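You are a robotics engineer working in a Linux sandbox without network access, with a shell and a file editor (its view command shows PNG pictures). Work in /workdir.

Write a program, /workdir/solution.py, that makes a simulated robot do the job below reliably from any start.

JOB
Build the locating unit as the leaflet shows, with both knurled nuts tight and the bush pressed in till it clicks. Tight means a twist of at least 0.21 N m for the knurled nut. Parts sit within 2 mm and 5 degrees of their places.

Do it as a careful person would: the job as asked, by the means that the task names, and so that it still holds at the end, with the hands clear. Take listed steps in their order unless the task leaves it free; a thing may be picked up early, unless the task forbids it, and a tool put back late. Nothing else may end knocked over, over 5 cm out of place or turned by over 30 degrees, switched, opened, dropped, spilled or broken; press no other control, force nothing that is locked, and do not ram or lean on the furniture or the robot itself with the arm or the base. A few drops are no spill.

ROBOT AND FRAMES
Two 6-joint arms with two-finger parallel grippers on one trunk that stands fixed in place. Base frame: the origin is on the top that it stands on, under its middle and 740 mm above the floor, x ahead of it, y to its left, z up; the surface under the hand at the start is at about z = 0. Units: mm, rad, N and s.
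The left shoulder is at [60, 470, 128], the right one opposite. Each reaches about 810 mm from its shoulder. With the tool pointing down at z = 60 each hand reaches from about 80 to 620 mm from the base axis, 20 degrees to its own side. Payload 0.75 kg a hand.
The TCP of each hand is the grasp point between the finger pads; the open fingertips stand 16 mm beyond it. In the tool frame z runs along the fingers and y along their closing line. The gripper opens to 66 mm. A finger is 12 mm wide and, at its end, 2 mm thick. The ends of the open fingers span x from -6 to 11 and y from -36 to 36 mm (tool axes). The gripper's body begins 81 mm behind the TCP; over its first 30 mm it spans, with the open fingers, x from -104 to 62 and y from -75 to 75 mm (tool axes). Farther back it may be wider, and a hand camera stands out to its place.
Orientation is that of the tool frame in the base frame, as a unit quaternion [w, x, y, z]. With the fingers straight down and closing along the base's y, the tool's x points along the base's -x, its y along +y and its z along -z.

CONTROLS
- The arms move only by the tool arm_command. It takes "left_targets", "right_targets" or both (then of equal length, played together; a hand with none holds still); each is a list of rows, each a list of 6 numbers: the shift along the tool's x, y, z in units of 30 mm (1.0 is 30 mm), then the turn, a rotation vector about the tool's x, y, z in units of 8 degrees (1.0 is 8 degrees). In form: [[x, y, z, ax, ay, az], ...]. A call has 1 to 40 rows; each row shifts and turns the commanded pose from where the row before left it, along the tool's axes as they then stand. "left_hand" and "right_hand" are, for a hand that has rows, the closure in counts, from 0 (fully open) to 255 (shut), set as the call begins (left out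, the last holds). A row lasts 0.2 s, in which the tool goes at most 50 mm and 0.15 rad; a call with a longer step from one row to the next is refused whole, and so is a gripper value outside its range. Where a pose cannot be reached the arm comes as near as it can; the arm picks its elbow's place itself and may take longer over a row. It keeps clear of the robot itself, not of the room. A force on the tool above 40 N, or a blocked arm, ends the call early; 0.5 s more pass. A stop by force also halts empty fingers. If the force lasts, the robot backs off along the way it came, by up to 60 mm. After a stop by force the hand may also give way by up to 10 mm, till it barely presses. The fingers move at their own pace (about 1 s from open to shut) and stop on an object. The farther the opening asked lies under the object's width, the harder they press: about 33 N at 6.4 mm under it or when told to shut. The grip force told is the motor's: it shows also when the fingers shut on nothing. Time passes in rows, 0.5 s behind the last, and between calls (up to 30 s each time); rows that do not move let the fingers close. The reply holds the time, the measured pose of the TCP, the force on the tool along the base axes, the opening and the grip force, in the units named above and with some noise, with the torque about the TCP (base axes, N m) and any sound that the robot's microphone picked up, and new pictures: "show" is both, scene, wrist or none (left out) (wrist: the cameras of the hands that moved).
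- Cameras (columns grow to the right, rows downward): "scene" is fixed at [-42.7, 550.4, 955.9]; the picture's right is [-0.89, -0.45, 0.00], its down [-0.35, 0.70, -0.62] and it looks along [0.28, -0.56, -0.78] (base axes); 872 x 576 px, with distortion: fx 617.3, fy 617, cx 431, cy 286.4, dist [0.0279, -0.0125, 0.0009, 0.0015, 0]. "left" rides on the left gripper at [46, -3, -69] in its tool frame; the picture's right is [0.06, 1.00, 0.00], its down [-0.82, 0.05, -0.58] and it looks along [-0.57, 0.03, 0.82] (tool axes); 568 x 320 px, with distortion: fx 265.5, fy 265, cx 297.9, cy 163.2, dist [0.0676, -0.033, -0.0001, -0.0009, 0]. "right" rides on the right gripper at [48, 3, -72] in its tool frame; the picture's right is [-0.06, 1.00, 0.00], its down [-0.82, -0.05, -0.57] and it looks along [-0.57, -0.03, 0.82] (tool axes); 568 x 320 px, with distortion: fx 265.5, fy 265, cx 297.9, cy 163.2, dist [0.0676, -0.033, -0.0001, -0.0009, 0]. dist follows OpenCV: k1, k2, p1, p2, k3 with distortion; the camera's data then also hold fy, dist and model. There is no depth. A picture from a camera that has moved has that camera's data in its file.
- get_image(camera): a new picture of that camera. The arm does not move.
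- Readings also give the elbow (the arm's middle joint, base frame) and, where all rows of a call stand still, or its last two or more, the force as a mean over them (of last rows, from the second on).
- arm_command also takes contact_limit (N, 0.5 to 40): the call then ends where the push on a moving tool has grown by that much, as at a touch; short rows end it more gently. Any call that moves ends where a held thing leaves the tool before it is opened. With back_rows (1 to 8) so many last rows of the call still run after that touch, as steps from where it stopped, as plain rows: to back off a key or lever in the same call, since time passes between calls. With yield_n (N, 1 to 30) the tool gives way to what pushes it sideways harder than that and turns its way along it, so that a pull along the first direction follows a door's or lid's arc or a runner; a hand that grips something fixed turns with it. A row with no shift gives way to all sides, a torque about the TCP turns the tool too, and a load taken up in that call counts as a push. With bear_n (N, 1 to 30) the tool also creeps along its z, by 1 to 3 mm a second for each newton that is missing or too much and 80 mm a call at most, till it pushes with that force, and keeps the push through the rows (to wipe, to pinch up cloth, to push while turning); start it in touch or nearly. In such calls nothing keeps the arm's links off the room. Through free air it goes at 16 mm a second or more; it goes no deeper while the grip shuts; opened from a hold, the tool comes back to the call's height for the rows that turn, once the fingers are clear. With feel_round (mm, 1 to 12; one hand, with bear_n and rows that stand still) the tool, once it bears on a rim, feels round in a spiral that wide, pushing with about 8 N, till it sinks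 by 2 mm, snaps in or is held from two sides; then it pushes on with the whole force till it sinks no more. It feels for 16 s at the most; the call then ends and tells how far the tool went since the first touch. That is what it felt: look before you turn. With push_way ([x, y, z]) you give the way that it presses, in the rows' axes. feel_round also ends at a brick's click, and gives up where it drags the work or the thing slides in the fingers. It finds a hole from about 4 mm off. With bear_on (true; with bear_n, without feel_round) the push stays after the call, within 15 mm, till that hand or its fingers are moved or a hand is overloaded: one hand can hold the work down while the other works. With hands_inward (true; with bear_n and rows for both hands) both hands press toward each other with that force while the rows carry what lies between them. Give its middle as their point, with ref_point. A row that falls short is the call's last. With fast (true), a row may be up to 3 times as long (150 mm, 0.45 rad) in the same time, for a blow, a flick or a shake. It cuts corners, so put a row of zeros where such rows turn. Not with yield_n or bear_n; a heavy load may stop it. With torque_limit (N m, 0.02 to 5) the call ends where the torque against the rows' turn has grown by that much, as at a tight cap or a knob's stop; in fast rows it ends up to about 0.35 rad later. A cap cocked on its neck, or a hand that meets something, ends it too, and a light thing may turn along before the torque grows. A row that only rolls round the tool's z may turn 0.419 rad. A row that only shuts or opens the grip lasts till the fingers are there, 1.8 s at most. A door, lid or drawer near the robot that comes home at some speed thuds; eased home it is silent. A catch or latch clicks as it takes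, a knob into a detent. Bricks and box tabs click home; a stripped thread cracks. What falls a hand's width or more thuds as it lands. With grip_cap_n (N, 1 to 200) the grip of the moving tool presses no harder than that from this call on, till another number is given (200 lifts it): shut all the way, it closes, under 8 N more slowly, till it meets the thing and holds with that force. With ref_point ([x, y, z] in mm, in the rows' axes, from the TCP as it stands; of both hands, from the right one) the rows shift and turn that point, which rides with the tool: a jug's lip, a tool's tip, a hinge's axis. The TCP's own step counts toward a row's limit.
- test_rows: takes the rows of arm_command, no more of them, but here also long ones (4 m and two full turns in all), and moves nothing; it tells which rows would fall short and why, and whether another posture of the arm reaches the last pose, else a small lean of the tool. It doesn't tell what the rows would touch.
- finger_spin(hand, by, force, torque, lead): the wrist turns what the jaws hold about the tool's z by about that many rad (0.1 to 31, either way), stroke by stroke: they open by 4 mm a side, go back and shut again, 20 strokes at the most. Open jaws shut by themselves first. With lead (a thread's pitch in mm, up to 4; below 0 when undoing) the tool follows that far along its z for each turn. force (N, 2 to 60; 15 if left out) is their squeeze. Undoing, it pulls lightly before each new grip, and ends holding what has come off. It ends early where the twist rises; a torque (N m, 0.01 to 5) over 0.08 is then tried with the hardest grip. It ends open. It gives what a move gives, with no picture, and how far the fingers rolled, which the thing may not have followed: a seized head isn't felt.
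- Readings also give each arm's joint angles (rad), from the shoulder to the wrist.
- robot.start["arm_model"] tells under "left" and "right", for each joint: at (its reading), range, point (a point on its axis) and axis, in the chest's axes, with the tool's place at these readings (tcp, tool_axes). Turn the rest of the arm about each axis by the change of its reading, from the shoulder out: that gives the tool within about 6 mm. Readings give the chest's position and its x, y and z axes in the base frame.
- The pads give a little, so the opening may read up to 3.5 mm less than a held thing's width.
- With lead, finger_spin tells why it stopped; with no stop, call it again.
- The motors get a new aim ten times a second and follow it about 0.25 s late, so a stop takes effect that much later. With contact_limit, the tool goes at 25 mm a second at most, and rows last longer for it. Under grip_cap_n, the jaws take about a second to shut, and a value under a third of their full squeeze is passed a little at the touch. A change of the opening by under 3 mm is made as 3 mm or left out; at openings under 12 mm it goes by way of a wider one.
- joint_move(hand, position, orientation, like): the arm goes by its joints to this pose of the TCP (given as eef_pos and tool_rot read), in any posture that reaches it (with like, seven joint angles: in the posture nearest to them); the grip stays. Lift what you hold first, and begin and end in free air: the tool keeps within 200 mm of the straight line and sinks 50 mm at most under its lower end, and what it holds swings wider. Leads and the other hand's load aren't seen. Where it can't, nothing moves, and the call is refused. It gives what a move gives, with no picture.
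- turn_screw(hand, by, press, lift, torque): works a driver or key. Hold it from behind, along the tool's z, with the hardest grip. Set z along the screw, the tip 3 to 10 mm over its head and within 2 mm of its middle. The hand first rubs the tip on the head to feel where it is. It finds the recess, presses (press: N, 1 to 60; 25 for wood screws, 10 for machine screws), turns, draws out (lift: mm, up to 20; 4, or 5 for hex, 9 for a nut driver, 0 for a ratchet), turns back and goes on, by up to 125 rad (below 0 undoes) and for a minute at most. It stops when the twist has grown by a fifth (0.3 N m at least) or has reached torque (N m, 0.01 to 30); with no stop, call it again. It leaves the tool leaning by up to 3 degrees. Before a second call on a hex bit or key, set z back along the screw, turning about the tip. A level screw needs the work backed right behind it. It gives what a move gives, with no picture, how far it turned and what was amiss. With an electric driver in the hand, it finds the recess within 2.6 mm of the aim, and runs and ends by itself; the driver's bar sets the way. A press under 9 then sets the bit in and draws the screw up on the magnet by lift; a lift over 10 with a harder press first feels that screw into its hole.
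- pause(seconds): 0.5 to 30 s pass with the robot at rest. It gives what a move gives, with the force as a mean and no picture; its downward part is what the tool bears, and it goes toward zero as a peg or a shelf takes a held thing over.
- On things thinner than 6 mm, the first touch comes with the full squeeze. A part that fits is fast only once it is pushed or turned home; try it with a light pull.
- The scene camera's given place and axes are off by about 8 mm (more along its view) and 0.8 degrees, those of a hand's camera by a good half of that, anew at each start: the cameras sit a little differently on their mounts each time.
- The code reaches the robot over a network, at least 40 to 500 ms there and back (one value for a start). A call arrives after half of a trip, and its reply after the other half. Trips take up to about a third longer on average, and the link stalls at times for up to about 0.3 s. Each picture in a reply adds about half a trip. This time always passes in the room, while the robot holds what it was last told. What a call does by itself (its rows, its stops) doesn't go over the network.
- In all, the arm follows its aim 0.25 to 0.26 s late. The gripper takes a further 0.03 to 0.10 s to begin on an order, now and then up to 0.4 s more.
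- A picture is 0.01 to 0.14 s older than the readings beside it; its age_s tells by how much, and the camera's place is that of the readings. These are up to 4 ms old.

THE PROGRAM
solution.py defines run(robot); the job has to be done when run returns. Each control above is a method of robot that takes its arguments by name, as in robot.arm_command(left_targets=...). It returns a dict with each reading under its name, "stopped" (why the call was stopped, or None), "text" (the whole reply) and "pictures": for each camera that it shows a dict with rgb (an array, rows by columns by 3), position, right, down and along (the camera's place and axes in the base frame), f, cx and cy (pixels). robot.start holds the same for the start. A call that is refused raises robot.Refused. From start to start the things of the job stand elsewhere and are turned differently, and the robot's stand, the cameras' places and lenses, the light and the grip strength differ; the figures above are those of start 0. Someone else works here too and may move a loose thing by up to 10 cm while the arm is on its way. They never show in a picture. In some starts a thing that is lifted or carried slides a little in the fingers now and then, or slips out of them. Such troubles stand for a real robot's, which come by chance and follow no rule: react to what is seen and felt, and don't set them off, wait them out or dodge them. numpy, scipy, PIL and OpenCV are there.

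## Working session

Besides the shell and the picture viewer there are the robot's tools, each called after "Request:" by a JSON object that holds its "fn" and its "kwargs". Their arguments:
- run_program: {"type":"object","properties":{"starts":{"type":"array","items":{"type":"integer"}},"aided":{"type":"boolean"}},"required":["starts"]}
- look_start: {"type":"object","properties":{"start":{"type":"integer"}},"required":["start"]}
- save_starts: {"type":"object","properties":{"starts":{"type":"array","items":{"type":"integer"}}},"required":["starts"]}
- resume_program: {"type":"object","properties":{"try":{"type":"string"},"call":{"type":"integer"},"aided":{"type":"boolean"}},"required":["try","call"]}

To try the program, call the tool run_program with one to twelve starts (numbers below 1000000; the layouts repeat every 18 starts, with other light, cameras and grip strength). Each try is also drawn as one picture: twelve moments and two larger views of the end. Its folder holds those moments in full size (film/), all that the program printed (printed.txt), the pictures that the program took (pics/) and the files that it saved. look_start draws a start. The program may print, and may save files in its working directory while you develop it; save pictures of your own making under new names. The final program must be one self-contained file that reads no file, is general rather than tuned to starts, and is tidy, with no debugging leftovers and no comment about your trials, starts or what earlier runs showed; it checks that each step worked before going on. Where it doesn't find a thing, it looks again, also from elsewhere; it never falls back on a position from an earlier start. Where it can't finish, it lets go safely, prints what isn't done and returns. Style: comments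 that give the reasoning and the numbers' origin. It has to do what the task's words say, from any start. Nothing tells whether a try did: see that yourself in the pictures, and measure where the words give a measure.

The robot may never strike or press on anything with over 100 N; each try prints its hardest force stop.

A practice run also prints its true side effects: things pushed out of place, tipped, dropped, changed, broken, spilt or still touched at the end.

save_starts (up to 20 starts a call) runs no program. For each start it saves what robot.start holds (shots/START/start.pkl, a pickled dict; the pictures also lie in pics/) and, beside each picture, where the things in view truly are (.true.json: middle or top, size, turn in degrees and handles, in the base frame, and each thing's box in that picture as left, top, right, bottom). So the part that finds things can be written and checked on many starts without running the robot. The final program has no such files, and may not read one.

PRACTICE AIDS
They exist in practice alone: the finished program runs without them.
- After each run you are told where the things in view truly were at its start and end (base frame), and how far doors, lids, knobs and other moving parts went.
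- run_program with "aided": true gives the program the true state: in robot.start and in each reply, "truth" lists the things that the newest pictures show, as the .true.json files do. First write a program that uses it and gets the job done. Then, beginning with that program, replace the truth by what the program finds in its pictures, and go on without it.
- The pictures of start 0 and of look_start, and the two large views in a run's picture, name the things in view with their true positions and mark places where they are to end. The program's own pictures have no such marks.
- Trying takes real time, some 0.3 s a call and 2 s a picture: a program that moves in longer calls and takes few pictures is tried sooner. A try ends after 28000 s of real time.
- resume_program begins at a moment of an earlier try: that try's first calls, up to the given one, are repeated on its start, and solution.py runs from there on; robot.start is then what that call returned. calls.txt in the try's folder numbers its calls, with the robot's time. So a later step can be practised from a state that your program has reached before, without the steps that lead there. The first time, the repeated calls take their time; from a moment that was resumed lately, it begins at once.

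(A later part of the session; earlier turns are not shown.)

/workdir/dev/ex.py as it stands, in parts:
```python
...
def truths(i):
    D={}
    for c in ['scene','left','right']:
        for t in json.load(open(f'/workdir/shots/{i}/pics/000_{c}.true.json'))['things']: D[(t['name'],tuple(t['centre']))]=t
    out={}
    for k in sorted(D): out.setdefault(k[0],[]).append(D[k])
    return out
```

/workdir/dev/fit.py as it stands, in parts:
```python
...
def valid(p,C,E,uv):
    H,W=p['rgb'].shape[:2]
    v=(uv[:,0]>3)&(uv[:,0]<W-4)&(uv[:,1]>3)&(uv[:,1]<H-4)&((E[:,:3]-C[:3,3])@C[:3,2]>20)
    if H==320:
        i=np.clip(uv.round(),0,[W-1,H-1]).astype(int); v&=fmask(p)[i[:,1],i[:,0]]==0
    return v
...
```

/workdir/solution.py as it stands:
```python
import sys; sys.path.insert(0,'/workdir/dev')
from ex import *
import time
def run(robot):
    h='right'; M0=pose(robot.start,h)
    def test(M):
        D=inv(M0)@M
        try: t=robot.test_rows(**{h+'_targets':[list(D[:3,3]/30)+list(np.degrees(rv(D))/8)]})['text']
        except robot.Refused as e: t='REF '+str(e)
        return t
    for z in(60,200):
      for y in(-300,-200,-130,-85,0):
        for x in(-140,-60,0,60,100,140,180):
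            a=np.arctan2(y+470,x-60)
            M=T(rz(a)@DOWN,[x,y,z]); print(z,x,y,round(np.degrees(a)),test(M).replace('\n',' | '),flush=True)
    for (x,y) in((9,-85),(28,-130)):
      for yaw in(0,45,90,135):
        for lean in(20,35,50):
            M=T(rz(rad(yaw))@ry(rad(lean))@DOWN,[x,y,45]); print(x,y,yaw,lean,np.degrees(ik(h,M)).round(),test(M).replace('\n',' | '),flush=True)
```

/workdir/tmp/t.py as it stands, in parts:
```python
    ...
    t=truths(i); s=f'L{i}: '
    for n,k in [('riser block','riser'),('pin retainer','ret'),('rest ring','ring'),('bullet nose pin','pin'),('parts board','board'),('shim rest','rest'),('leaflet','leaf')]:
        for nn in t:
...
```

View /workdir/tmp/a.png

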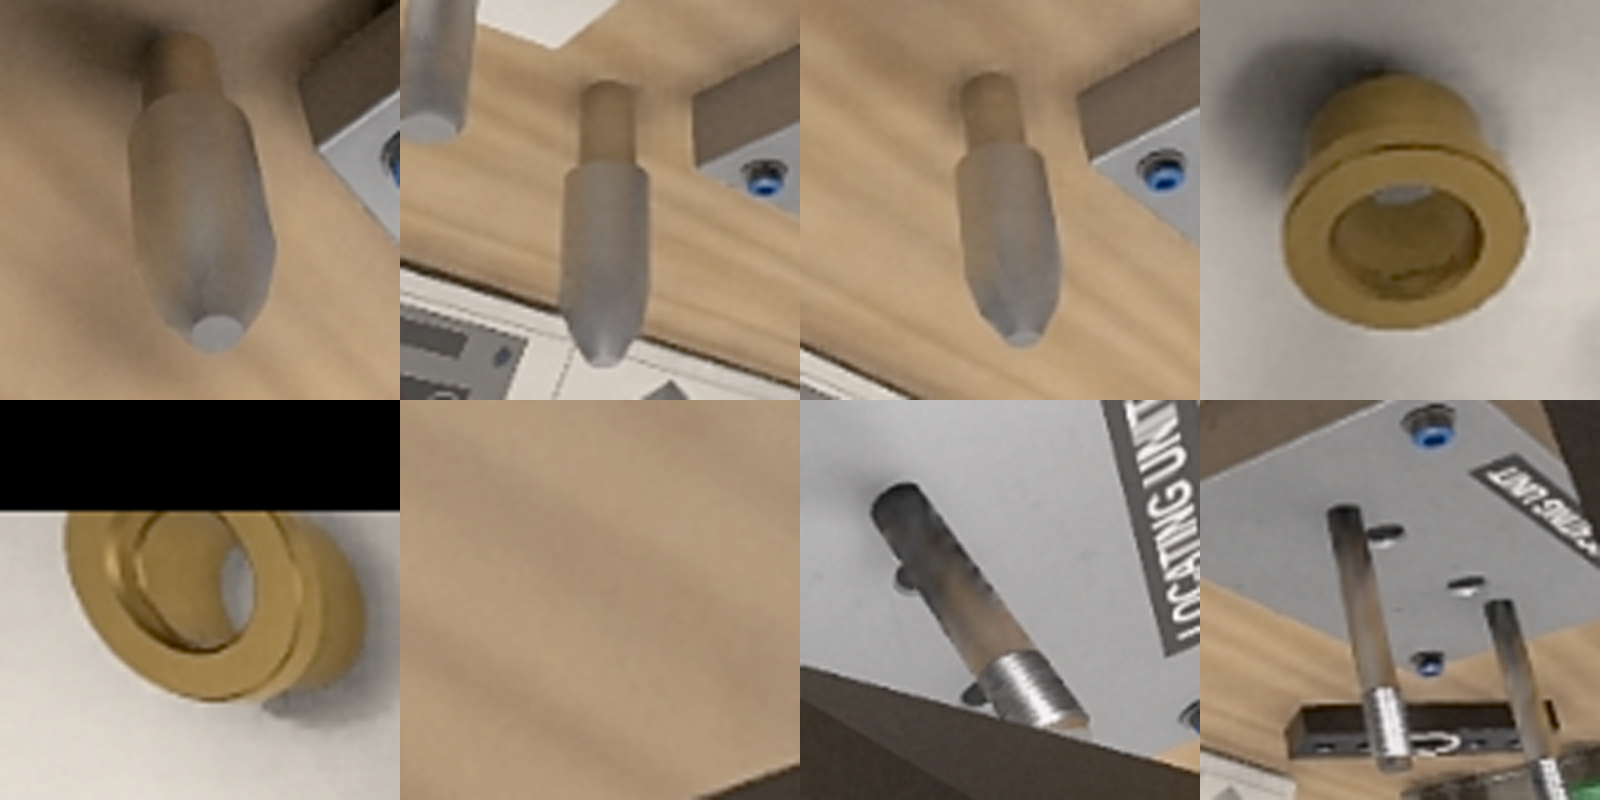

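```bash
mkdir -p /workdir/src && cd /workdir && cat > src/a_geometry.py <<'E'
"""Builds the locating unit: dowels, riser, blue and red shim, retainer, washers, nuts, bush, ring, pin.

The arms' readings are off by several degrees while the fits have a few tenths of a millimetre of play, so
everything rests on the cameras. Each thing has a small model whose edges are fitted to the pictures, and one
Kalman filter holds the poses of all things together with the errors of the joints and of the camera mounts.
Before a part is put in, the part and its seat are measured in the same picture, where those errors cancel.

Units are mm, rad and N. A pose is a 4 x 4 matrix; a twist is a shift followed by a rotation vector.
"""
import itertools
from functools import cached_property

import cv2
import numpy as np

DEG = np.pi / 180
HANDS = ('left', 'right')


# ---------------------------------------------------------------------------------------------- rigid motions

def rot_x(angle):
    c, s = np.cos(angle), np.sin(angle)
    return np.array([[1, 0, 0], [0, c, -s], [0, s, c]])


def rot_y(angle):
    c, s = np.cos(angle), np.sin(angle)
    return np.array([[c, 0, s], [0, 1, 0], [-s, 0, c]])


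def rot_z(angle):
    c, s = np.cos(angle), np.sin(angle)
    return np.array([[c, -s, 0], [s, c, 0], [0, 0, 1]])


def pose(place=(0, 0, 0), rotation=np.eye(3)):
    matrix = np.eye(4)
    matrix[:3, :3], matrix[:3, 3] = rotation, place
    return matrix


def inverse(matrix):
    return pose(-matrix[:3, :3].T @ matrix[:3, 3], matrix[:3, :3].T)


def apply(matrix, points):
    return np.asarray(points, float) @ matrix[:3, :3].T + matrix[:3, 3]


def raised(matrix, height):
    return pose((0, 0, height)) @ matrix


def moved(matrix, twist):
    """The pose after a twist along its own axes."""
    return matrix @ pose(twist[:3], cv2.Rodrigues(np.array(twist[3:], float))[0])


def between(first, second):
    """The twist that takes the first pose to the second."""
    step = inverse(first) @ second
    return np.r_[step[:3, 3], cv2.Rodrigues(step[:3, :3].copy())[0].ravel()]


def adjoint(matrix):
    """Carries a small twist from a pose's own axes to those of its parent."""
    result = np.zeros((6, 6))
    result[:3, :3] = result[3:, 3:] = matrix[:3, :3]
    result[:3, 3:] = np.cross(matrix[:3, 3], matrix[:3, :3].T).T
    return result


def heading(vector):
    return np.arctan2(vector[1], vector[0])


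def unit(vectors):
    return vectors / (np.linalg.norm(vectors, axis=-1, keepdims=True) + 1e-12)


# ---------------------------------------------------------------------------------------------- the arms' build

DOWN = np.diag([-1.0, 1.0, -1.0])
SHOULDER = {'left': np.array([60.0, 470.0, 128.0]), 'right': np.array([60.0, -470.0, 128.0])}
# From robot.start['arm_model']: the elbow lies 300 mm along and 60 mm off the upper arm, the wrist 300 mm
# farther on, and the TCP 199.7 mm beyond the wrist.
UPPER_ARM, ELBOW_OFFSET, FOREARM, HAND = np.hypot(300, 60), np.arctan2(60, 300), 300.0, 199.7


def links(hand, q):
    """Each joint's axis and a point on it (waist, shoulder, elbow, forearm, pitch, roll), and the tool's pose."""
    waist = rot_z(q[0])
    elbow = SHOULDER[hand] + (waist @ rot_y(q[1] + ELBOW_OFFSET))[:, 2] * UPPER_ARM
    forearm = waist @ rot_y(q[1] + q[2]) @ rot_z(q[3])
    wrist = elbow + forearm[:, 2] * FOREARM
    tool = forearm @ rot_y(q[4]) @ rot_z(q[5])
    axes = np.array([waist[:, 2], waist[:, 1], waist[:, 1], forearm[:, 2], forearm[:, 1], tool[:, 2]])
    points = np.array([SHOULDER[hand], SHOULDER[hand], elbow, wrist, wrist, wrist])
    return axes, points, pose(wrist + tool[:, 2] * HAND, tool)


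def forward(hand, q):
    return links(hand, q)[2]


def joints_for(hand, tool):
    """Joint angles for a tool pose, elbow up. Beyond the reach the arm is stretched out toward it."""
    wrist = tool[:3, 3] - tool[:3, 2] * HAND - SHOULDER[hand]
    bend = np.arccos(np.clip((wrist @ wrist - UPPER_ARM ** 2 - FOREARM ** 2) / (2 * UPPER_ARM * FOREARM), -1, 1))
    upper = (np.arctan2(np.hypot(wrist[0], wrist[1]), wrist[2])
             - np.arctan2(FOREARM * np.sin(bend), UPPER_ARM + FOREARM * np.cos(bend)))
    rest = (rot_z(heading(wrist)) @ rot_y(upper + bend)).T @ tool[:3, :3]
    return np.array([heading(wrist), upper - ELBOW_OFFSET, bend + ELBOW_OFFSET, np.arctan2(rest[1, 2], rest[0, 2]),
                     np.arccos(np.clip(rest[2, 2], -1, 1)), np.arctan2(rest[2, 1], -rest[2, 0])])


E
cat > src/b_shapes.py <<'E'
# ---------------------------------------------------------------------------------------------- models of the things

def line(start, end, spacing=3.5):
    """Edge samples, each a point and a tangent."""
    start, end = np.array(start, float), np.array(end, float)
    count = max(2, round(np.linalg.norm(end - start) / spacing))
    along = (np.arange(count)[:, None] + 0.5) / count
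    return np.c_[start + along * (end - start), np.tile(unit(end - start), (count, 1))]


def outline(corners, spacing=3.5):
    return np.vstack([line(a, b, spacing) for a, b in zip(corners, corners[1:] + corners[:1])])


def rectangle(half_x, half_y, z, x=0, spacing=3.5):
    return outline([(x + i * half_x, j * half_y, z) for i, j in ((-1, -1), (1, -1), (1, 1), (-1, 1))], spacing)


def circle(radius, z, x=0, y=0):
    angles = np.linspace(0, 2 * np.pi, max(16, round(3 * radius)), endpoint=False)
    c, s = np.cos(angles), np.sin(angles)
    return np.c_[x + radius * c, y + radius * s, z + 0 * c, -s, c, 0 * c]


def block(half_x, half_y, height, x=0):
    """A solid: its middle's pose, its half sizes, and whether it is round about its z."""
    return pose((x, 0, height / 2)), (half_x, half_y, height / 2), False


def cylinder(radius, bottom, top, x=0, y=0):
    return pose((x, y, (bottom + top) / 2)), (radius, radius, (top - bottom) / 2), True


class Solids:
    """Blocks and cylinders, for lines of sight and for distances."""

    def __init__(self, solids):
        self.inverses = np.array([inverse(middle) for middle, _, _ in solids]).reshape(-1, 4, 4)
        self.halves = np.array([half for _, half, _ in solids], float).reshape(-1, 1, 3)
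        self.round = np.array([is_round for _, _, is_round in solids], bool).reshape(-1, 1)

    def _local(self, points):
        return points @ self.inverses[:, :3, :3].transpose(0, 2, 1) + self.inverses[:, None, :3, 3]

    def hide(self, points, eye):
        """Which points are hidden from the eye. The solids are shrunk a little, so their own edges are not."""
        half = self.halves - 0.5
        start = self._local(points)
        way = self._local(eye[None]) - start + 1e-9
        one, other = (-half - start) / way, (half - start) / way
        enter, leave = np.minimum(one, other).max(2), np.maximum(one, other).min(2)
        square = (way[..., :2] ** 2).sum(2)
        nearest = -(start[..., :2] * way[..., :2]).sum(2) / square
        chord = np.sqrt(np.maximum(nearest ** 2 - ((start[..., :2] ** 2).sum(2) - half[..., 0] ** 2) / square, 0))
        enter = np.where(self.round, np.maximum(enter, nearest - chord), enter)
        leave = np.where(self.round, np.minimum(leave, nearest + chord), leave)
        return (np.minimum(leave, 1) > np.maximum(enter, 0)).any(0)

    def distance(self, points):
        """From each point to the nearest solid; below zero inside."""
        local = self._local(points)
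        out = np.abs(local) - self.halves
        radial = np.hypot(local[..., 0], local[..., 1]) - self.halves[..., 0]
        out[..., 0] = np.where(self.round, radial, out[..., 0])
        out[..., 1] = np.where(self.round, -1e3, out[..., 1])
        return (np.linalg.norm(np.maximum(out, 0), axis=2) + np.minimum(out.max(2), 0)).min(0, initial=1e3)


class Shape:
    """A thing's solids, edges and colour, with the origin in the middle of its underside.

    turned holds (x, y, profile of radii and heights) of its round portions, whose outline depends on the view;
    skin holds points that show its colour; period is the turn after which it looks alike (0 if it is round).
    """

    def __init__(self, solids=(), edges=(), turned=(), skin=(), colour=None, period=0.0):
        self.solids, self.colour, self.period = list(solids), colour, period
        self.fixed_edges = np.vstack([np.zeros((0, 6)), *edges])
        self.skin = np.vstack([np.zeros((0, 3))] + [samples[:, :3] for samples in skin])
        flanks = [np.zeros((0, 5))]
        for x, y, profile in turned:
            for (r0, z0), (r1, z1) in zip(profile, profile[1:]):
                if z1 > z0:
                    self.solids.append(cylinder(min(r0, r1), z0, z1, x, y))
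                    flanks += [[x, y, r, z, (r1 - r0) / (z1 - z0)] for r, _, z, *_ in line((r0, 0, z0), (r1, 0, z1), 2.2)]
        self.flanks = np.vstack(flanks)
        self.body = Solids(self.solids)
        self.height = max([middle[2, 3] + half[2] for middle, half, _ in self.solids], default=0)
        self.radius = max([half[0] if is_round else np.hypot(*half[:2]) for _, half, is_round in self.solids], default=0)

    def edges(self, eye):
        """The edge samples that the thing itself doesn't hide from an eye given in its own frame."""
        x, y, radius, z, slope = self.flanks.T
        grazing = (radius + slope * (eye[2] - z)) / (np.hypot(eye[0] - x, eye[1] - y) + 1e-9)
        samples = [self.fixed_edges]
        for side in (-1, 1):
            angle = np.arctan2(eye[1] - y, eye[0] - x) + side * np.arccos(np.clip(grazing, -1, 1))
            c, s = np.cos(angle), np.sin(angle)
            samples.append(np.c_[x + radius * c, y + radius * s, z, slope * c, slope * s, 1 + 0 * c][abs(grazing) < 0.9])
        samples = np.vstack(samples)
        return samples[~self.body.hide(samples[:, :3], eye)]


def plate(thickness, colour, marks=()):
    """The plates are 124 x 40 mm, with holes for the studs and the dowels."""
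    holes = [circle(radius, thickness, side * x) for side in (-1, 1) for x, radius in ((STUD_Y, 5.7), (DOWEL_Y, 6.25))]
    corners = [line((x, y, 0), (x, y, thickness)) for x in (-62, 62) for y in (-20, 20)]
    return Shape([block(62, 20, thickness)], [rectangle(62, 20, thickness), rectangle(62, 20, 0), *corners, *holes, *marks],
                 skin=[line((-60, y, thickness), (60, y, thickness), 10) for y in (-14, 14)], colour=colour, period=np.pi)


def round_part(profile, rims, skin, colour):
    return Shape(edges=[circle(*rim) for rim in rims], turned=[(0, 0, profile)],
                 skin=[circle(*ring) for ring in skin], colour=colour)


def leaflet():
    """An A3 sheet leaning at 63 degrees on a prop; the origin is under its top edge."""
    face = [(-135, -210, 0), (-135, 210, 0), (0, 210, 265), (0, -210, 265)]
    sheet = pose((-135, 0, 0), rot_y(27 * DEG)) @ pose((10, 0, 148.5))
    prop = pose((57, 0, 0), rot_y(-12 * DEG)) @ pose((-10, 0, 130))
    return Shape([(sheet, (10, 210, 148.5), False), (prop, (10, 210, 130), False)], [outline(face, 9)],
                 skin=[line((-136 + 135 * up, -200, 265 * up), (-136 + 135 * up, 200, 265 * up), 40) for up in (0.1, 0.4, 0.7, 0.95)],
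                 colour='white', period=2 * np.pi)


# All sizes were measured by fitting these models to close pictures from many sides.
BASE_TOP, BOARD_TOP, RAIL_TOP, STUD_TOP = 24.0, 22.0, 20.0, 90.0
DOWEL_Y, STUD_Y = 26.0, 48.0
SHAPES = {
    'base': Shape([block(54.5, 89.5, BASE_TOP)],
                  [rectangle(54.3, 89.3, BASE_TOP), rectangle(55, 90, 0, spacing=7), rectangle(6.9, 45, BASE_TOP, -42.1)]
                  + [circle(6.5, BASE_TOP, 0, y) for y in (-DOWEL_Y, DOWEL_Y)]
                  + [circle(4.0, STUD_TOP, 0, y) for y in (-STUD_Y, STUD_Y)]
                  + [circle(5.1, 28, x, y) for x in (-41, 41) for y in (-76, 76)],
                  turned=[(0, y, [(5, BASE_TOP), (5, STUD_TOP)]) for y in (-STUD_Y, STUD_Y)],
                  skin=[rectangle(27, 82, BASE_TOP, spacing=15), line((48, -60, BASE_TOP), (48, 60, BASE_TOP), 15)],
                  colour='steel', period=2 * np.pi),
    'board': Shape([block(130, 75, BOARD_TOP)], [rectangle(129.6, 74.6, BOARD_TOP, spacing=6), rectangle(130, 75, 0, spacing=12)],
                   skin=[rectangle(122, 67, BOARD_TOP, spacing=25), line((-100, 0, BOARD_TOP), (100, 0, BOARD_TOP), 25)],
                   colour='white', period=np.pi),
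    'leaflet': leaflet(),
    'rails': Shape([block(5, 38, RAIL_TOP, x) for x in (-33, 33)]),
    'riser': plate(30, 'yellow'),
    'blue shim': plate(5, 'blue'),
    'green shim': plate(4, 'green'),
    'red shim': plate(3, 'red'),
    'retainer': plate(14, 'black', [circle(11.3, 14), circle(15, 14), circle(18, 14)]),
    'dowel': round_part([(6, 0), (6, 65)], [(5.5, 0), (5.3, 65)], [(6, 35), (6, 55)], 'steel'),
    'washer': round_part([(13, 0), (13, 4)], [(13, 0), (12.8, 4), (6, 4)], [(9.5, 4)], 'steel'),
    'nut': round_part([(15, 0), (15, 20)], [(14.7, 0), (14.5, 20), (6, 20)], [(10, 20), (15, 10)], 'black'),
    'bush': round_part([(11, 0), (11, 14), (14, 14), (14, 17)], [(10.7, 0), (14, 14), (13.7, 17), (8.5, 17)],
                       [(11, 17), (11, 6)], 'brass'),
    'ring': round_part([(17, 0), (17, 12)], [(17, 0), (16.8, 12), (8.5, 12)], [(12.7, 12)], 'orange'),
    'pin': round_part([(7.5, 0), (7.5, 27), (11.3, 27), (11.3, 56), (8.7, 66), (4, 74)], [(7.5, 0), (11.3, 27), (4, 74)],
                      [(11.3, 45), (10, 61), (6.5, 70)], 'steel'),
}
# The robot's own stand: the camera mast at the origin, and each arm's foot plate and turret.
STAND = [cylinder(50, 0, 50), cylinder(35, 50, 400, -10)] + [
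    cylinder(radius, 0, top, *SHOULDER[hand][:2]) for hand in HANDS for radius, top in ((105, 15), (70, 130))]


def finger_outline(width, side):
    """A finger as its hand's camera sees it (tool frame): down its back, round its tip and up its inner edge."""
    corners = np.array([(14.79, 14.87, -15), (9.01, 2.17, 14), (7.5, 0, 15.35), (0, 0, 15.1), (-1.38, 0, 14), (-21.18, 5.53, -40)])
    return (corners + (0, width / 2, 0)) * (1, side, 1)


def fingers(width):
    outlines = [finger_outline(width, side) for side in (-1, 1)]
    return Shape(edges=[line(corners[i], corners[i + 1], 1.5) for corners in outlines for i in (0, 2, 4)])


E
cat > src/c_vision.py <<'E'
# ---------------------------------------------------------------------------------------------- pictures

# Ranges of log(red / green), log(blue / green) and log(green), each less that of the wooden top in the same
# camera, which takes out the light and the colour cast. They were read off the things in many pictures.
COLOURS = {
    'white': ((-0.3, -0.1), (0.2, 0.45), (0.1, 1.0)),
    'steel': ((-0.35, -0.12), (0.25, 0.55), (-0.6, 1.0)),
    'black': ((-0.35, -0.05), (0.2, 0.55), (-2.5, -0.35)),
    'yellow': ((-0.15, 0.1), (-2.0, -0.45), (-0.1, 0.8)),
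    'brass': ((-0.15, 0.1), (-2.0, -0.2), (-1.0, 0.8)),
    'orange': ((0.25, 0.8), (-1.0, 0.1), (-0.7, 0.5)),
    'red': ((0.45, 1.5), (0.2, 0.5), (-1.3, 0.2)),
    'green': ((-1.8, -0.7), (-0.4, 0.25), (-0.6, 0.6)),
    'blue': ((-1.5, -0.5), (0.7, 1.4), (-1.0, 0.4)),
}


def sample(image, pixels, how=cv2.INTER_LINEAR):
    pixels = pixels.astype(np.float32)
    return cv2.remap(image, pixels[..., 0], pixels[..., 1], how)


class View:
    """A picture freed of its distortion. Poses are given in the camera's frame."""

    def __init__(self, picture, camera):
        self.camera = camera
        self.focal, self.centre = np.array([picture['f'], picture['fy']]), np.array([picture['cx'], picture['cy']])
        matrix = np.array([[self.focal[0], 0, self.centre[0]], [0, self.focal[1], self.centre[1]], [0, 0, 1]])
        height, width = picture['rgb'].shape[:2]
        u, v = cv2.initUndistortRectifyMap(matrix, np.array(picture['dist'], float), None, matrix, (width, height), cv2.CV_32F)
        straight = cv2.remap(picture['rgb'].astype(np.float32), u, v, cv2.INTER_CUBIC, borderMode=cv2.BORDER_REPLICATE)
        self.image = np.maximum(cv2.GaussianBlur(straight, (0, 0), 0.7), 0)
        self.valid = ((u > 2) & (u < width - 3) & (v > 2) & (v < height - 3)).astype(np.uint8)
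        # Slopes are taken as a share of the brightness around, so that an edge in the shade counts as well.
        self.brightness = cv2.GaussianBlur(self.image.mean(2), (0, 0), 4) + 40
        self.slopes = [cv2.Sobel(self.image, -1, i, 1 - i, scale=1 / 8) for i in (1, 0)]
        self.wood = np.zeros(3)
        self.likeness = {}

    def project(self, points):
        return points[..., :2] / np.maximum(points[..., 2:], 1) * self.focal + self.centre

    def shows(self, points):
        if not len(points):
            return np.zeros(0, bool)
        return (sample(self.valid, self.project(points)[None], cv2.INTER_NEAREST)[0] > 0) & (points[:, 2] > 20)

    def normals(self, points, tangents):
        along = unit(self.project(points + 0.1 * tangents) - self.project(points))
        return np.c_[-along[:, 1], along[:, 0]]

    def mask_fingers(self, tool, width):
        for side in (-1, 1):
            corners = self.project(apply(tool, finger_outline(width, side)))
            # Behind its tapered end a finger widens and fills the picture's lower corner.
            back = corners[0] + 0.15 * (corners[0] - corners[1])
            beyond = [corners[-1] + 3 * (corners[-1] - corners[-2]), (back[0] + side * 900, 2000), back + (side * 900, -150), back]
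            polygon = [np.vstack([corners, beyond]).round().astype(np.int32)]
            cv2.fillPoly(self.valid, polygon, 0)
            cv2.polylines(self.valid, polygon, True, 0, 7)

    @cached_property
    def tints(self):
        red, green, blue = np.log(self.image + 10).transpose(2, 0, 1)
        return np.dstack([red - green, blue - green, green])

    def like(self, colour):
        """How well each pixel fits a colour, from 0 to 1."""
        if colour not in self.likeness:
            low, high = np.array(COLOURS[colour]).T + self.wood
            outside = np.maximum(np.maximum(low - self.tints, self.tints - high), 0) / (0.06, 0.08, 0.15)
            self.likeness[colour] = (np.exp(-0.5 * (outside ** 2).sum(2)) * self.valid).astype(np.float32)
        return self.likeness[colour]

    @staticmethod
    def strength(contrast):
        """Grain and noise stay under about 1.5 % of the brightness a pixel; 5 % is a clear edge."""
        return np.clip((contrast - 0.015) / 0.035, 0, 1)

    @cached_property
    def ridges(self):
        """Thin edges as vectors at twice their angle, so that clutter of all directions sums to nothing."""
        across, down = self.slopes
        double = np.dstack([(across ** 2 - down ** 2).sum(2), 2 * (across * down).sum(2)])
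        size = np.sqrt(np.linalg.norm(double, axis=2))
        angle = 0.5 * np.arctan2(double[..., 1], double[..., 0])
        grid, step = np.dstack(np.indices(size.shape)[::-1]), np.dstack([np.cos(angle), np.sin(angle)])
        crest = (size >= sample(size, grid + step)) & (size > sample(size, grid - step))
        return (unit(double) * (self.strength(size / self.brightness) * crest * self.valid)[..., None]).astype(np.float32)

    def crossings(self, pixels, normals, reach):
        """The edges met along each normal: their offsets in pixels and their strengths."""
        offsets = np.arange(-reach, reach + 0.1, 0.5)
        path = pixels[:, None] + offsets[:, None] * normals[:, None]
        across, down = (sample(slope, path, cv2.INTER_CUBIC) for slope in self.slopes)
        nx, ny = normals.T[:, :, None, None]
        size, skew = np.linalg.norm(across * nx + down * ny, axis=2), np.linalg.norm(across * ny - down * nx, axis=2)
        before, here, after = size[:, :-2], size[:, 1:-1], size[:, 2:]
        crest = (here > before) & (here >= after) & (here > 1.6 * skew[:, 1:-1])
        crest &= sample(self.valid, path[:, 1:-1], cv2.INTER_NEAREST) > 0
        peak = np.clip(0.25 * (before - after) / np.minimum(before - 2 * here + after, -1e-6), -0.5, 0.5)
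        return offsets[1:-1] + peak, crest * self.strength(here / sample(self.brightness, path[:, 1:-1]))


class Match:
    """A shape fitted to the edges in a view.

    It starts from one pose and is held near the expected one by that pose's covariance. The outcome: pose,
    information (what the picture alone tells about it), seen (the share of its edges in sight), quality (the
    share of those that were found) and colour (how well its skin has the right one).
    """

    def __init__(self, view, shape, start, expected, covariance, others, reach):
        self.view, self.shape, self.pose = view, shape, start
        self.information, self.target = np.zeros((6, 6)), start
        self.seen = self.quality = self.colour = 0.0
        firmness = np.linalg.inv(covariance)
        # Each sample is drawn to the edges near it; "near" narrows from the reach down to under a pixel.
        for widths in np.geomspace(reach / 2, 0.7, 12).reshape(4, 3):
            samples = shape.edges(inverse(self.pose)[:3, 3])
            in_sight = self._in_sight(samples[:, :3], others)
            self.seen, samples = in_sight.sum() / max(len(samples), 1), samples[in_sight]
            if len(samples) < 12:
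                self.seen = 0.0
                return
            points, rotation = apply(self.pose, samples[:, :3]), self.pose[:3, :3]
            pixels, normals = view.project(points), view.normals(points, samples[:, 3:] @ rotation.T)
            pull = normals * view.focal / points[:, 2:]
            pull = np.c_[pull, -(pull * points[:, :2]).sum(1) / points[:, 2]] @ rotation
            jacobian = np.c_[pull, np.cross(samples[:, :3], pull)]
            offsets, strengths = view.crossings(pixels, normals, np.ceil(2 * widths[0]) + 1)
            # Neighbouring samples err alike, so all together count as 40 at most, of half a pixel each.
            trust = min(1, 40 / len(samples), len(np.unique(pixels // 3, axis=0)) / len(samples)) / 0.5 ** 2
            step, strain = np.zeros(6), between(expected, self.pose)
            for width in np.repeat(widths, 2):
                near = strengths * np.exp(-0.5 * ((offsets - (jacobian @ step)[:, None]) / width) ** 2)
                total = near.sum(1) + 1e-9
                weighted = jacobian.T * (trust * total / (total + 0.25))
                self.information, pull = weighted @ jacobian, weighted @ ((near * offsets).sum(1) / total)
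                step = np.linalg.solve(self.information + firmness, pull - firmness @ strain)
            self.pose, self.pull = moved(self.pose, step), pull - self.information @ step
        self.quality = (strengths * (abs(offsets - (jacobian @ step)[:, None]) < 1.0)).max(1).mean()
        self.strain = np.sqrt((strain + step) @ firmness @ (strain + step))
        skin = shape.skin[~shape.body.hide(shape.skin, inverse(self.pose)[:3, 3])]
        skin = apply(self.pose, skin[self._in_sight(skin, others)])
        self.colour = sample(view.like(shape.colour), view.project(skin)[None]).mean() if len(skin) else 1.0

    def _in_sight(self, points, others):
        points = apply(self.pose, points)
        return self.view.shows(points) & ~others.hide(points, np.zeros(3))


def best_shifts(view, shape, starts, plane, radius):
    """Slides each start pose over a disc in a plane (two unit vectors); gives (score, pose), the best first."""
    pixel = max(starts[0][2, 3], 50) / view.focal[0]
    blur = float(np.clip(radius / pixel / 8, 1.5, 5).round(0))
    key = ('ridges', blur)
    if key not in view.likeness:
        view.likeness[key] = cv2.GaussianBlur(view.ridges, (0, 0), blur) * np.float32(2.5 * blur)
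    steps = np.arange(-radius, radius + 1e-6, radius / np.ceil(radius / (1.4 * blur * pixel)))
    shifts = np.array([(a, b) for a in steps for b in steps if np.hypot(a, b) <= radius + 1e-6]) @ plane
    found = []
    for start in starts:
        eye = inverse(start)[:3, 3]
        samples = shape.edges(eye)
        samples = samples[::len(samples) // 130 + 1]
        points = apply(start, samples[:, :3])
        nx, ny = view.normals(points, samples[:, 3:] @ start[:3, :3].T).T
        ridges = sample(view.likeness[key], view.project(points + shifts[:, None]))
        scores = np.minimum(ridges[..., 0] * (nx * nx - ny * ny) + ridges[..., 1] * 2 * nx * ny, 1).mean(1)
        skin = apply(start, shape.skin[~shape.body.hide(shape.skin, eye)])
        if len(skin):
            scores *= 0.2 + sample(view.like(shape.colour), view.project(skin + shifts[:, None])).mean(1)
        found.append((scores.max(), pose(shifts[scores.argmax()]) @ start))
    return sorted(found, key=lambda entry: -entry[0])


E
python - <<'E'
import pickle,numpy as np
s=pickle.load(open('/workdir/shots/4/start.pkl','rb'))
print(s.keys()); print({k:(v if k!='rgb' else v.shape) for k,v in s['pictures']['left'].items()})
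print(s['left_tool_rot'],s['left_eef_pos'])
E
```

```text
dict_keys(['stopped', 'text', 'time_s', 'left_eef_pos', 'left_tool_rot', 'left_contact_force', 'left_wrist_torque', 'left_width', 'left_finger_force', 'left_joint angles', 'left_elbow', 'right_eef_pos', 'right_tool_rot', 'right_contact_force', 'right_wrist_torque', 'right_width', 'right_finger_force', 'right_joint angles', 'right_elbow', 'chest position', 'chest axes', 'pictures', 'arm_model'])
{'position': array([288.9, 109. , 320.5]), 'right': array([-0.0604,  0.9981,  0.0108]), 'down': array([0.8203, 0.0435, 0.5703]), 'along': array([ 0.5688,  0.0432, -0.8214]), 'f': 265.5, 'cx': 297.9, 'cy': 163.2, 'fy': 265.0, 'dist': array([ 0.0676, -0.033 , -0.0001, -0.0009,  0.    ]), 'model': 'radial', 'age_s': 0.031, 'rgb': (320, 568, 3)}
[-0.003, -0.001, 1.0, 0.004] [336.5, 111.7, 249.0]
```

```bash
cd /workdir && cat > src/d_world.py <<'E'
# ---------------------------------------------------------------------------------------------- the estimate

class Thing:
    """Something with an uncertain pose relative to its parent (None for the robot's base frame)."""

    def __init__(self, kind=None):
        self.kind, self.shape = kind, SHAPES.get(kind, Shape())
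        self.parent, self.local, self.slots = None, np.eye(4), None

    @property
    def pose(self):
        return self.local if self.parent is None else self.parent.pose @ self.local

    def twists(self):
        """How an error in each of its six values moves it, as twists in the base frame."""
        return adjoint(self.pose)

    def correct(self, step):
        self.local = moved(self.local, step)


class Joints(Thing):
    """An arm's end. Its six values are the joints' offsets from their readings, which stay nearly constant."""

    def __init__(self, hand):
        super().__init__()
        self.hand, self.reading, self.offsets = hand, np.zeros(6), np.zeros(6)

    @property
    def pose(self):
        return forward(self.hand, self.reading + self.offsets)

    def twists(self):
        axes, points, _ = links(self.hand, self.reading + self.offsets)
        return np.c_[np.cross(points, axes), axes].T

    def correct(self, step):
        self.offsets = self.offsets + step


def spread(across, up, tilt, turn):
    """Standard deviations of a pose: sideways and along its z in mm, tilt and turn in degrees."""
    return np.array([across, across, up, tilt * DEG, tilt * DEG, turn * DEG])


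class World:
    """One Kalman filter over the arms, the cameras and all things that have been found."""

    # What no number of edges makes up for: a model's small errors and the lens's.
    FIT_FLOOR = np.diag(spread(0.12, 0.2, 0.12, 0.08) ** 2)

    def __init__(self):
        self.things, self.covariance = [], np.zeros((0, 0))
        self.wood = {}

    def put(self, thing, local, deviations, parent=None):
        """Enters a thing, or forgets what was known of it."""
        if thing.slots is None:
            thing.slots = slice(len(self.covariance), len(self.covariance) + 6)
            self.covariance = np.pad(self.covariance, (0, 6))
        if thing not in self.things:
            self.things.append(thing)
        thing.local, thing.parent = local, parent
        self.fade(thing, 0, deviations)
        return thing

    def fade(self, thing, keep, deviations):
        """Keeps a share of a thing's error and adds new uncertainty."""
        self.covariance[thing.slots] *= keep
        self.covariance[:, thing.slots] *= keep
        self.covariance[thing.slots, thing.slots] += np.diag(np.square(deviations))

    def drop(self, thing):
        if thing in self.things:
            self.things.remove(thing)

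    def all(self, kind):
        return [thing for thing in self.things if thing.kind == kind]

    def solids(self, frame=np.eye(4), without=()):
        into = inverse(frame)
        placed = [(into @ thing.pose, thing.shape.solids) for thing in self.things if thing not in without]
        return Solids([(where @ middle, half, is_round) for where, solids in placed + [(into, STAND)]
                       for middle, half, is_round in solids])

    def relative(self, camera, thing):
        """A thing's pose in a camera, how it depends on the filter's values, and its covariance."""
        jacobian = np.zeros((6, len(self.covariance)))
        for link, sign in ((thing, 1), (camera, -1)):
            while link is not None:
                jacobian[:, link.slots] += sign * link.twists()
                link = link.parent
        jacobian = adjoint(inverse(thing.pose)) @ jacobian
        return inverse(camera.pose) @ thing.pose, jacobian, jacobian @ self.covariance @ jacobian.T + self.FIT_FLOOR

    def absorb(self, thing, match):
        """The filter's update, repeated because the first corrections of the joints are large."""
        soften = np.linalg.inv(np.eye(6) + match.information @ self.FIT_FLOOR)
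        information, pull = soften @ match.information, soften @ match.pull
        total = np.zeros(len(self.covariance))
        for _ in range(3):
            expected, jacobian, _ = self.relative(match.view.camera, thing)
            shared = self.covariance @ jacobian.T
            gain = shared @ np.linalg.inv(np.eye(6) + information @ jacobian @ shared)
            step = gain @ (pull - information @ (between(match.pose, expected) - jacobian @ total)) - total
            total += step
            for each in self.things:
                each.correct(step[each.slots])
        self.covariance = self.covariance - gain @ information @ shared.T
        self.covariance = (self.covariance + self.covariance.T) / 2

    def view(self, picture, camera):
        """Prepares a picture. Colours are judged against the wood in each camera's first, wide picture."""
        view = View(picture, camera)
        if camera not in self.wood:
            tints = view.tints[view.valid > 0]
            wooden = (tints[:, 0] > 0.1) & (tints[:, 0] < 0.5) & (tints[:, 1] < -0.18) & (tints[:, 1] > -0.7) & (tints[:, 2] > 4.2)
            self.wood[camera] = np.median(tints[wooden if wooden.any() else ~wooden], axis=0)
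        view.wood = self.wood[camera]
        return view

    def match(self, view, thing, shape=None):
        """Fits a thing near where it is expected, as widely as that is uncertain. Nothing is changed yet."""
        shape = shape or thing.shape
        expected, _, covariance = self.relative(view.camera, thing)
        others = self.solids(view.camera.pose, without=[thing])
        pixel = max(expected[2, 3], 50) / view.focal[0]
        deviations = np.sqrt(np.diag(covariance))
        radius = 3 * deviations[:2].max()
        swing = 2.5 * deviations[5] if shape.period else 0
        starts = [expected]
        if radius + swing * shape.radius > 6 * pixel:
            turns = np.linspace(-swing, swing, 2 * round(swing / (4 * DEG)) + 1)
            turned = [expected @ pose(rotation=rot_z(turn)) for turn in turns]
            starts += [start for _, start in best_shifts(view, shape, turned, expected[:3, :2].T, radius)[:3]]
        blur = radius + 3 * (deviations[2] + deviations[3:5].max() * shape.radius)
        matches = [Match(view, shape, start, expected, covariance, others, np.clip(blur / pixel, 3, 9)) for start in starts]
        return max(matches, key=lambda match: match.merit)

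    def track(self, view, thing, shape=None):
        """Updates a thing from a view if it is there."""
        match = self.match(view, thing, shape)
        if match.convincing:
            self.absorb(thing, match)
        return match.convincing

    def rests(self, kind, place):
        """The heights at which a thing of this kind can stand at a place."""
        for thing in self.all('board'):
            if thing.shape.body.distance(apply(inverse(thing.pose), [(*place, BOARD_TOP / 2)]))[0] < 20:
                return [BOARD_TOP] + KEPT_AT.get(kind, []) + [0.0]
        return [RAIL_TOP, 0.0] if 'shim' in kind else [0.0]

    def search(self, view, kind, centre=(320, 0), half=(400, 600)):
        """Looks for one more thing of a kind in an area of the top. Gives the matches that convince, the best first."""
        shape, into = SHAPES[kind], inverse(view.camera.pose)
        radius = 0.4 * shape.radius + 15 if shape.period else 36
        eye = view.camera.pose[:3, 3]
        others = self.solids(view.camera.pose)
        proposals = []
        for place in self._seeds(view, shape, centre, half):
            # Turning in steps that shift its far end by 8 mm keeps an outline within the blur of the coarse search.
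            turns = np.arange(0, shape.period, 8 / shape.radius) if shape.period else [heading(eye[:2] - place)]
            if kind == 'leaflet':
                turns = np.arange(-0.5, 0.5, 0.05)
            for height in self.rests(kind, place):
                starts = [into @ pose((*place, height), rot_z(turn)) for turn in turns]
                proposals += best_shifts(view, shape, starts, into[:3, :2].T, radius)[:2]
        matches = []
        for _, start in sorted(proposals, key=lambda entry: -entry[0])[:12]:
            covariance = self._covariance_at(view.camera, view.camera.pose @ start) + np.diag(RESTING ** 2)
            match = Match(view, shape, start, start, covariance, others, 6)
            top = apply(match.pose, [(0, 0, shape.height - 1)])
            if match.convincing and match.seen > 0.4 and others.distance(top)[0] > 0.5:
                match.rest = (view.camera.pose @ start)[2, 3]
                matches.append(match)
        return sorted(matches, key=lambda match: -match.merit)

    def _seeds(self, view, shape, centre, half):
        """Round things are sought all over; for the others only the best patches of their colour are tried."""
        spacing = 5 if shape.period else 50
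        xs, ys = (np.arange(c - h, c + h + 1, spacing) for c, h in zip(centre, half))
        places = np.dstack(np.meshgrid(xs, ys, indexing='ij')).astype(float)
        middle = shape.skin.mean(0)
        points = apply(inverse(view.camera.pose), np.dstack([places + (middle[0], 0), np.full(places.shape[:2], middle[2] + 8)]))
        in_sight = view.shows(points.reshape(-1, 3)).reshape(places.shape[:2])
        if not shape.period:
            return places[cv2.dilate(in_sight.astype(np.uint8), np.ones((3, 3))) * (points[..., 2] > 40) > 0]
        like, size = sample(view.like(shape.colour), view.project(points)) * in_sight, shape.radius / 3 / spacing
        patch = cv2.GaussianBlur(like, (0, 0), size) - 0.7 * cv2.GaussianBlur(like, (0, 0), 2.5 * size)
        peaks = (patch == cv2.dilate(patch, np.ones((int(2 * size) | 1,) * 2))) & (patch > 0.08)
        return places[peaks][np.argsort(-patch[peaks])[:8]]

    def _covariance_at(self, camera, where):
        """How uncertain a known pose is as a camera sees it."""
        probe = Thing()
        probe.local, probe.slots = where, slice(0, 6)
        _, jacobian, _ = self.relative(camera, probe)
        jacobian[:, probe.slots] -= np.eye(6)
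        return jacobian @ self.covariance @ jacobian.T

    def enter(self, thing, match):
        """Enters a thing that was found, flat on what it rests on."""
        where = match.view.camera.pose @ match.pose
        self.put(thing, pose((*where[:2, 3], match.rest), rot_z(heading(where[:3, 0]))), RESTING * (3, 3, 1, 1, 1, 2))
        self.absorb(thing, match)
        return thing


# A thing that rests somewhere is level and at a known height; its place and turn are free.
RESTING = spread(10, 0.3, 0.2, 10)
# On the parts board, the dowels stand in holes and the washers lie on posts.
KEPT_AT = {'dowel': [5.0], 'washer': [34.0]}


E
python - <<'E'
import re
p='/workdir/src/c_vision.py'; s=open(p).read()
s=s.replace("""        self.information, self.target = np.zeros((6, 6)), start
        self.seen = self.quality = self.colour = 0.0
""","""        self.seen = self.quality = self.colour = self.strain = self.rest = 0.0
""")
s=s.replace("""    def _in_sight(self, points, others):""","""    @property
    def merit(self):
        return self.quality * (0.5 + 0.5 * self.colour) * min(1, 0.5 + self.seen) - 0.01 * self.strain

    @property
    def convincing(self):
        return self.seen > 0.15 and self.quality > 0.5 and self.colour > 0.4 and self.strain < 6

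    def _in_sight(self, points, others):""")
open(p,'w').write(s)
E
cat > build.sh <<'E'
#!/bin/bash
# build.sh [tail]: joins src/*.py into solution.py; with a tail, a dev tail is appended
cd /workdir; cat src/[a-z]_*.py > dev/S.py; cp dev/S.py solution.py
[ -n "$1" ] && cat dev/$1 >> solution.py
python -c "import ast;ast.parse(open('solution.py').read())"
E
chmod +x build.sh
cat > dev/dbg.py <<'E'
import numpy as np, cv2, pickle, json
np.set_printoptions(precision=2, suppress=True, linewidth=200)
def overlay(S,view,items,sc=2,gamma=.75):
    """items: (shape, pose in camera, colour)"""
    im=((np.clip(view.image,0,255)/255)**gamma*255); im[view.valid==0]*=(1,.7,1)
    im=cv2.resize(im.astype(np.uint8),None,fx=sc,fy=sc,interpolation=cv2.INTER_CUBIC)
    for it in items:
        shape,M,col=it[:3]
        E=shape.edges(S.inverse(M)[:3,3]); P=S.apply(M,E[:,:3]); ok=view.shows(P)
        if len(it)>3 and it[3] is not None: ok&=~it[3].hide(P,np.zeros(3))
        for u in (view.project(P[ok])+.5)*sc-.5: cv2.circle(im,tuple(int(x) for x in u.round()),0 if sc<3 else 1,col,-1)
    return im
def montage(ims,n,path):
    h=max(i.shape[0] for i in ims); w=max(i.shape[1] for i in ims)
    ims=[np.pad(i,((0,h-i.shape[0]),(0,w-i.shape[1]),(0,0))) for i in ims]
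    while len(ims)%n: ims.append(ims[0]*0)
    cv2.imwrite(path,np.vstack([np.hstack(ims[i:i+n]) for i in range(0,len(ims),n)])[:,:,::-1])
def campose(S,p):
    u,_,v=np.linalg.svd(np.array([p['right'],p['down'],p['along']]).T); return S.pose(p['position'],u@v)
NAMES={'riser':'riser block','retainer':'pin retainer','ring':'rest ring','pin':'bullet nose pin','board':'parts board','nut':'knurled nut','bush':'pin bush','washer':'thick washer'}
def truths(i):
    D={}
    for c in ['scene','left','right']:
        for t in json.load(open(f'/workdir/shots/{i}/pics/000_{c}.true.json'))['things']: D[(t['name'],tuple(t['centre']))]=t
    out={}
    for k in sorted(D): out.setdefault(k[0],[]).append(D[k])
    return out
E
./build.sh
cat > tmp/s1.py <<'E'
import sys,time; sys.path.insert(0,'/workdir/dev')
import S; from dbg import *
cv2.setNumThreads(1)
for i in map(int,sys.argv[1:]):
    st=pickle.load(open(f'shots/{i}/start.pkl','rb')); p=st['pictures']['scene']; T=truths(i)
    W=S.World(); cam=W.put(S.Thing(),campose(S,p),S.spread(6,10,.6,.6)); v=W.view(p,cam); out=f'{i} wood {v.wood}'; t0=time.time()
    for kind in['leaflet','base','board','riser','green shim','blue shim','red shim','retainer','ring','pin']:
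        t=time.time(); ms=W.search(v,kind)
        if not ms: out+=f'\n   {kind}: NONE {time.time()-t:.1f}s'; continue
        m=ms[0]; th=W.enter(S.Thing(kind),m); tt=T.get(NAMES.get(kind,kind))
        e=(th.pose[:2,3]-tt[0]['centre'][:2]) if tt else th.pose[:2,3]
        far=[x for x in ms if np.linalg.norm((cam.pose@x.pose)[:2,3]-th.pose[:2,3])>30]
        out+=f'\n   {kind}: e {e.round()} q {m.quality:.2f} c {m.colour:.2f} seen {m.seen:.2f} st {m.strain:.1f} 2nd {far[0].quality if far else 0:.2f} {time.time()-t:.1f}s'
    print(out)
    cv2.imwrite(f'tmp/s{i}.png',overlay(S,v,[(t.shape,S.inverse(cam.pose)@t.pose,(255,0,255)) for t in W.things if t.kind],2)[:,:,::-1])
E
OMP_NUM_THREADS=1 python tmp/s1.py 0 1 2
```

```text
Traceback (most recent call last):
  File "/workdir/tmp/s1.py", line 8, in <module>
    t=time.time(); ms=W.search(v,kind)
                      ~~~~~~~~^^^^^^^^
  File "/workdir/dev/S.py", line 636, in search
    for place in self._seeds(view, shape, centre, half):
                 ~~~~~~~~~~~^^^^^^^^^^^^^^^^^^^^^^^^^^^
  File "/workdir/dev/S.py", line 661, in _seeds
    in_sight = view.shows(points.reshape(-1, 3)).reshape(places.shape[:2])
               ~~~~~~~~~~^^^^^^^^^^^^^^^^^^^^^^^
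  File "/workdir/dev/S.py", line 337, in shows
    return (sample(self.valid, self.project(points)[None], cv2.INTER_NEAREST)[0] > 0) & (points[:, 2] > 20)
            ~~~~~~^^^^^^^^^^^^^^^^^^^^^^^^^^^^^^^^^^^^^^^^^^^^^^^^^^^^^^^^^^^
  File "/workdir/dev/S.py", line 310, in sample
    return cv2.remap(image, pixels[..., 0], pixels[..., 1], how)
           ~~~~~~~~~^^^^^^^^^^^^^^^^^^^^^^^^^^^^^^^^^^^^^^^^^^^^
cv2.error: OpenCV(4.12.0) /io/opencv/modules/imgproc/src/imgwarp.cpp:1713: error: (-215:Assertion failed) dst.cols < SHRT_MAX && dst.rows < SHRT_MAX && src.cols < SHRT_MAX && src.rows < SHRT_MAX in function 'remap'
```

```bash
cd /workdir && python - <<'E'
p='/workdir/src/c_vision.py'; s=open(p).read()
s=s.replace("""        if not len(points):
            return np.zeros(0, bool)
        return (sample(self.valid, self.project(points)[None], cv2.INTER_NEAREST)[0] > 0) & (points[:, 2] > 20)
""","""        pixels = np.clip(self.project(points).round(), 0, np.array(self.valid.shape[::-1]) - 1).astype(int)
        return (self.valid[pixels[..., 1], pixels[..., 0]] > 0) & (points[..., 2] > 20)
""")
s=s.replace("""        # Slopes are taken""","""        self.valid[[0, -1]] = self.valid[:, [0, -1]] = 0
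        # Slopes are taken""")
open(p,'w').write(s)
p='/workdir/src/d_world.py'; s=open(p).read()
s=s.replace("view.shows(points.reshape(-1, 3)).reshape(places.shape[:2])","view.shows(points)")
open(p,'w').write(s)
E
./build.sh; export OMP_NUM_THREADS=1 OPENBLAS_NUM_THREADS=1; python tmp/s1.py 0 1 2
```

```text
/workdir/dev/S.py:393: RuntimeWarning: divide by zero encountered in divide
  return offsets[1:-1] + peak, crest * self.strength(here / sample(self.brightness, path[:, 1:-1]))
/workdir/dev/S.py:393: RuntimeWarning: invalid value encountered in divide
  return offsets[1:-1] + peak, crest * self.strength(here / sample(self.brightness, path[:, 1:-1]))
/workdir/dev/S.py:336: RuntimeWarning: invalid value encountered in cast
  pixels = np.clip(self.project(points).round(), 0, np.array(self.valid.shape[::-1]) - 1).astype(int)
Traceback (most recent call last):
  File "/workdir/tmp/s1.py", line 8, in <module>
    t=time.time(); ms=W.search(v,kind)
                      ~~~~~~~~^^^^^^^^
  File "/workdir/dev/S.py", line 647, in search
    match = Match(view, shape, start, start, covariance, others, 6)
  File "/workdir/dev/S.py", line 411, in __init__
    in_sight = self._in_sight(samples[:, :3], others)
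  File "/workdir/dev/S.py", line 448, in _in_sight
    return self.view.shows(points) & ~others.hide(points, np.zeros(3))
           ~~~~~~~~~~~~~~~^^^^^^^^
  File "/workdir/dev/S.py", line 337, in shows
    return (self.valid[pixels[..., 1], pixels[..., 0]] > 0) & (points[..., 2] > 20)
            ~~~~~~~~~~^^^^^^^^^^^^^^^^^^^^^^^^^^^^^^^^
IndexError: index -9223372036854775808 is out of bounds for axis 0 with size 576
```

```bash
cd /workdir && sed -i 's|self.strength(here / sample(self.brightness, path\[:, 1:-1\]))|self.strength(here / np.maximum(sample(self.brightness, path[:, 1:-1]), 40))|' src/c_vision.py && ./build.sh; export OMP_NUM_THREADS=1 OPENBLAS_NUM_THREADS=1; python tmp/s1.py 0 1 2
```

```text
0 wood [ 0.16 -0.27  4.98]
   leaflet: e [725. -35.] q 1.00 c 0.64 seen 1.00 st 5.4 2nd 0.00 0.3s
   base: e [353. -59.] q 0.77 c 1.00 seen 1.00 st 2.1 2nd 0.00 1.2s
   board: e [10. -9.] q 0.83 c 0.92 seen 1.00 st 1.1 2nd 0.00 0.5s
   riser: e [10. -5.] q 0.82 c 1.00 seen 1.00 st 1.3 2nd 0.00 0.2s
   green shim: e [ 17. -20.] q 0.78 c 0.92 seen 1.00 st 0.3 2nd 0.00 0.1s
   blue shim: NONE 0.1s
   red shim: e [ 17. -20.] q 0.91 c 1.00 seen 1.00 st 0.2 2nd 0.00 0.1s
   retainer: NONE 0.4s
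   ring: e [10. -8.] q 0.94 c 1.00 seen 1.00 st 0.5 2nd 0.00 0.7s
   pin: NONE 0.7s
1 wood [ 0.23 -0.33  5.01]
   leaflet: NONE 0.3s
   base: e [355.  98.] q 0.84 c 1.00 seen 1.00 st 2.0 2nd 0.00 1.2s
   board: e [14. -2.] q 0.77 c 0.77 seen 1.00 st 1.1 2nd 0.00 0.5s
   riser: NONE 0.2s
   green shim: NONE 0.1s
   blue shim: e [13. -2.] q 0.78 c 1.00 seen 0.56 st 0.4 2nd 0.77 0.1s
   red shim: NONE 0.1s
   retainer: NONE 0.4s
   ring: e [16. -2.] q 0.97 c 1.00 seen 1.00 st 0.6 2nd 0.00 0.6s
   pin: NONE 0.7s
2 wood [ 0.22 -0.31  4.94]
   leaflet: e [65. 10.] q 0.97 c 0.70 seen 1.00 st 5.6 2nd 0.00 0.3s
   base: e [308. 123.] q 0.64 c 0.84 seen 1.00 st 1.0 2nd 0.00 1.2s
   board: e [16. 27.] q 0.64 c 0.77 seen 1.00 st 1.8 2nd 0.00 0.5s
   riser: e [14. 12.] q 0.89 c 1.00 seen 1.00 st 1.3 2nd 0.00 0.2s
   green shim: e [25. -5.] q 0.81 c 1.00 seen 1.00 st 0.4 2nd 0.00 0.1s
   blue shim: e [26. -6.] q 0.81 c 1.00 seen 1.00 st 0.4 2nd 0.00 0.1s
   red shim: e [24. -4.] q 0.85 c 1.00 seen 1.00 st 0.4 2nd 0.00 0.1s
   retainer: e [16. 21.] q 0.63 c 0.88 seen 1.00 st 0.4 2nd 0.00 0.4s
   ring: e [11. 20.] q 0.90 c 0.99 seen 1.00 st 0.2 2nd 0.00 0.6s
   pin: NONE 0.6s
```

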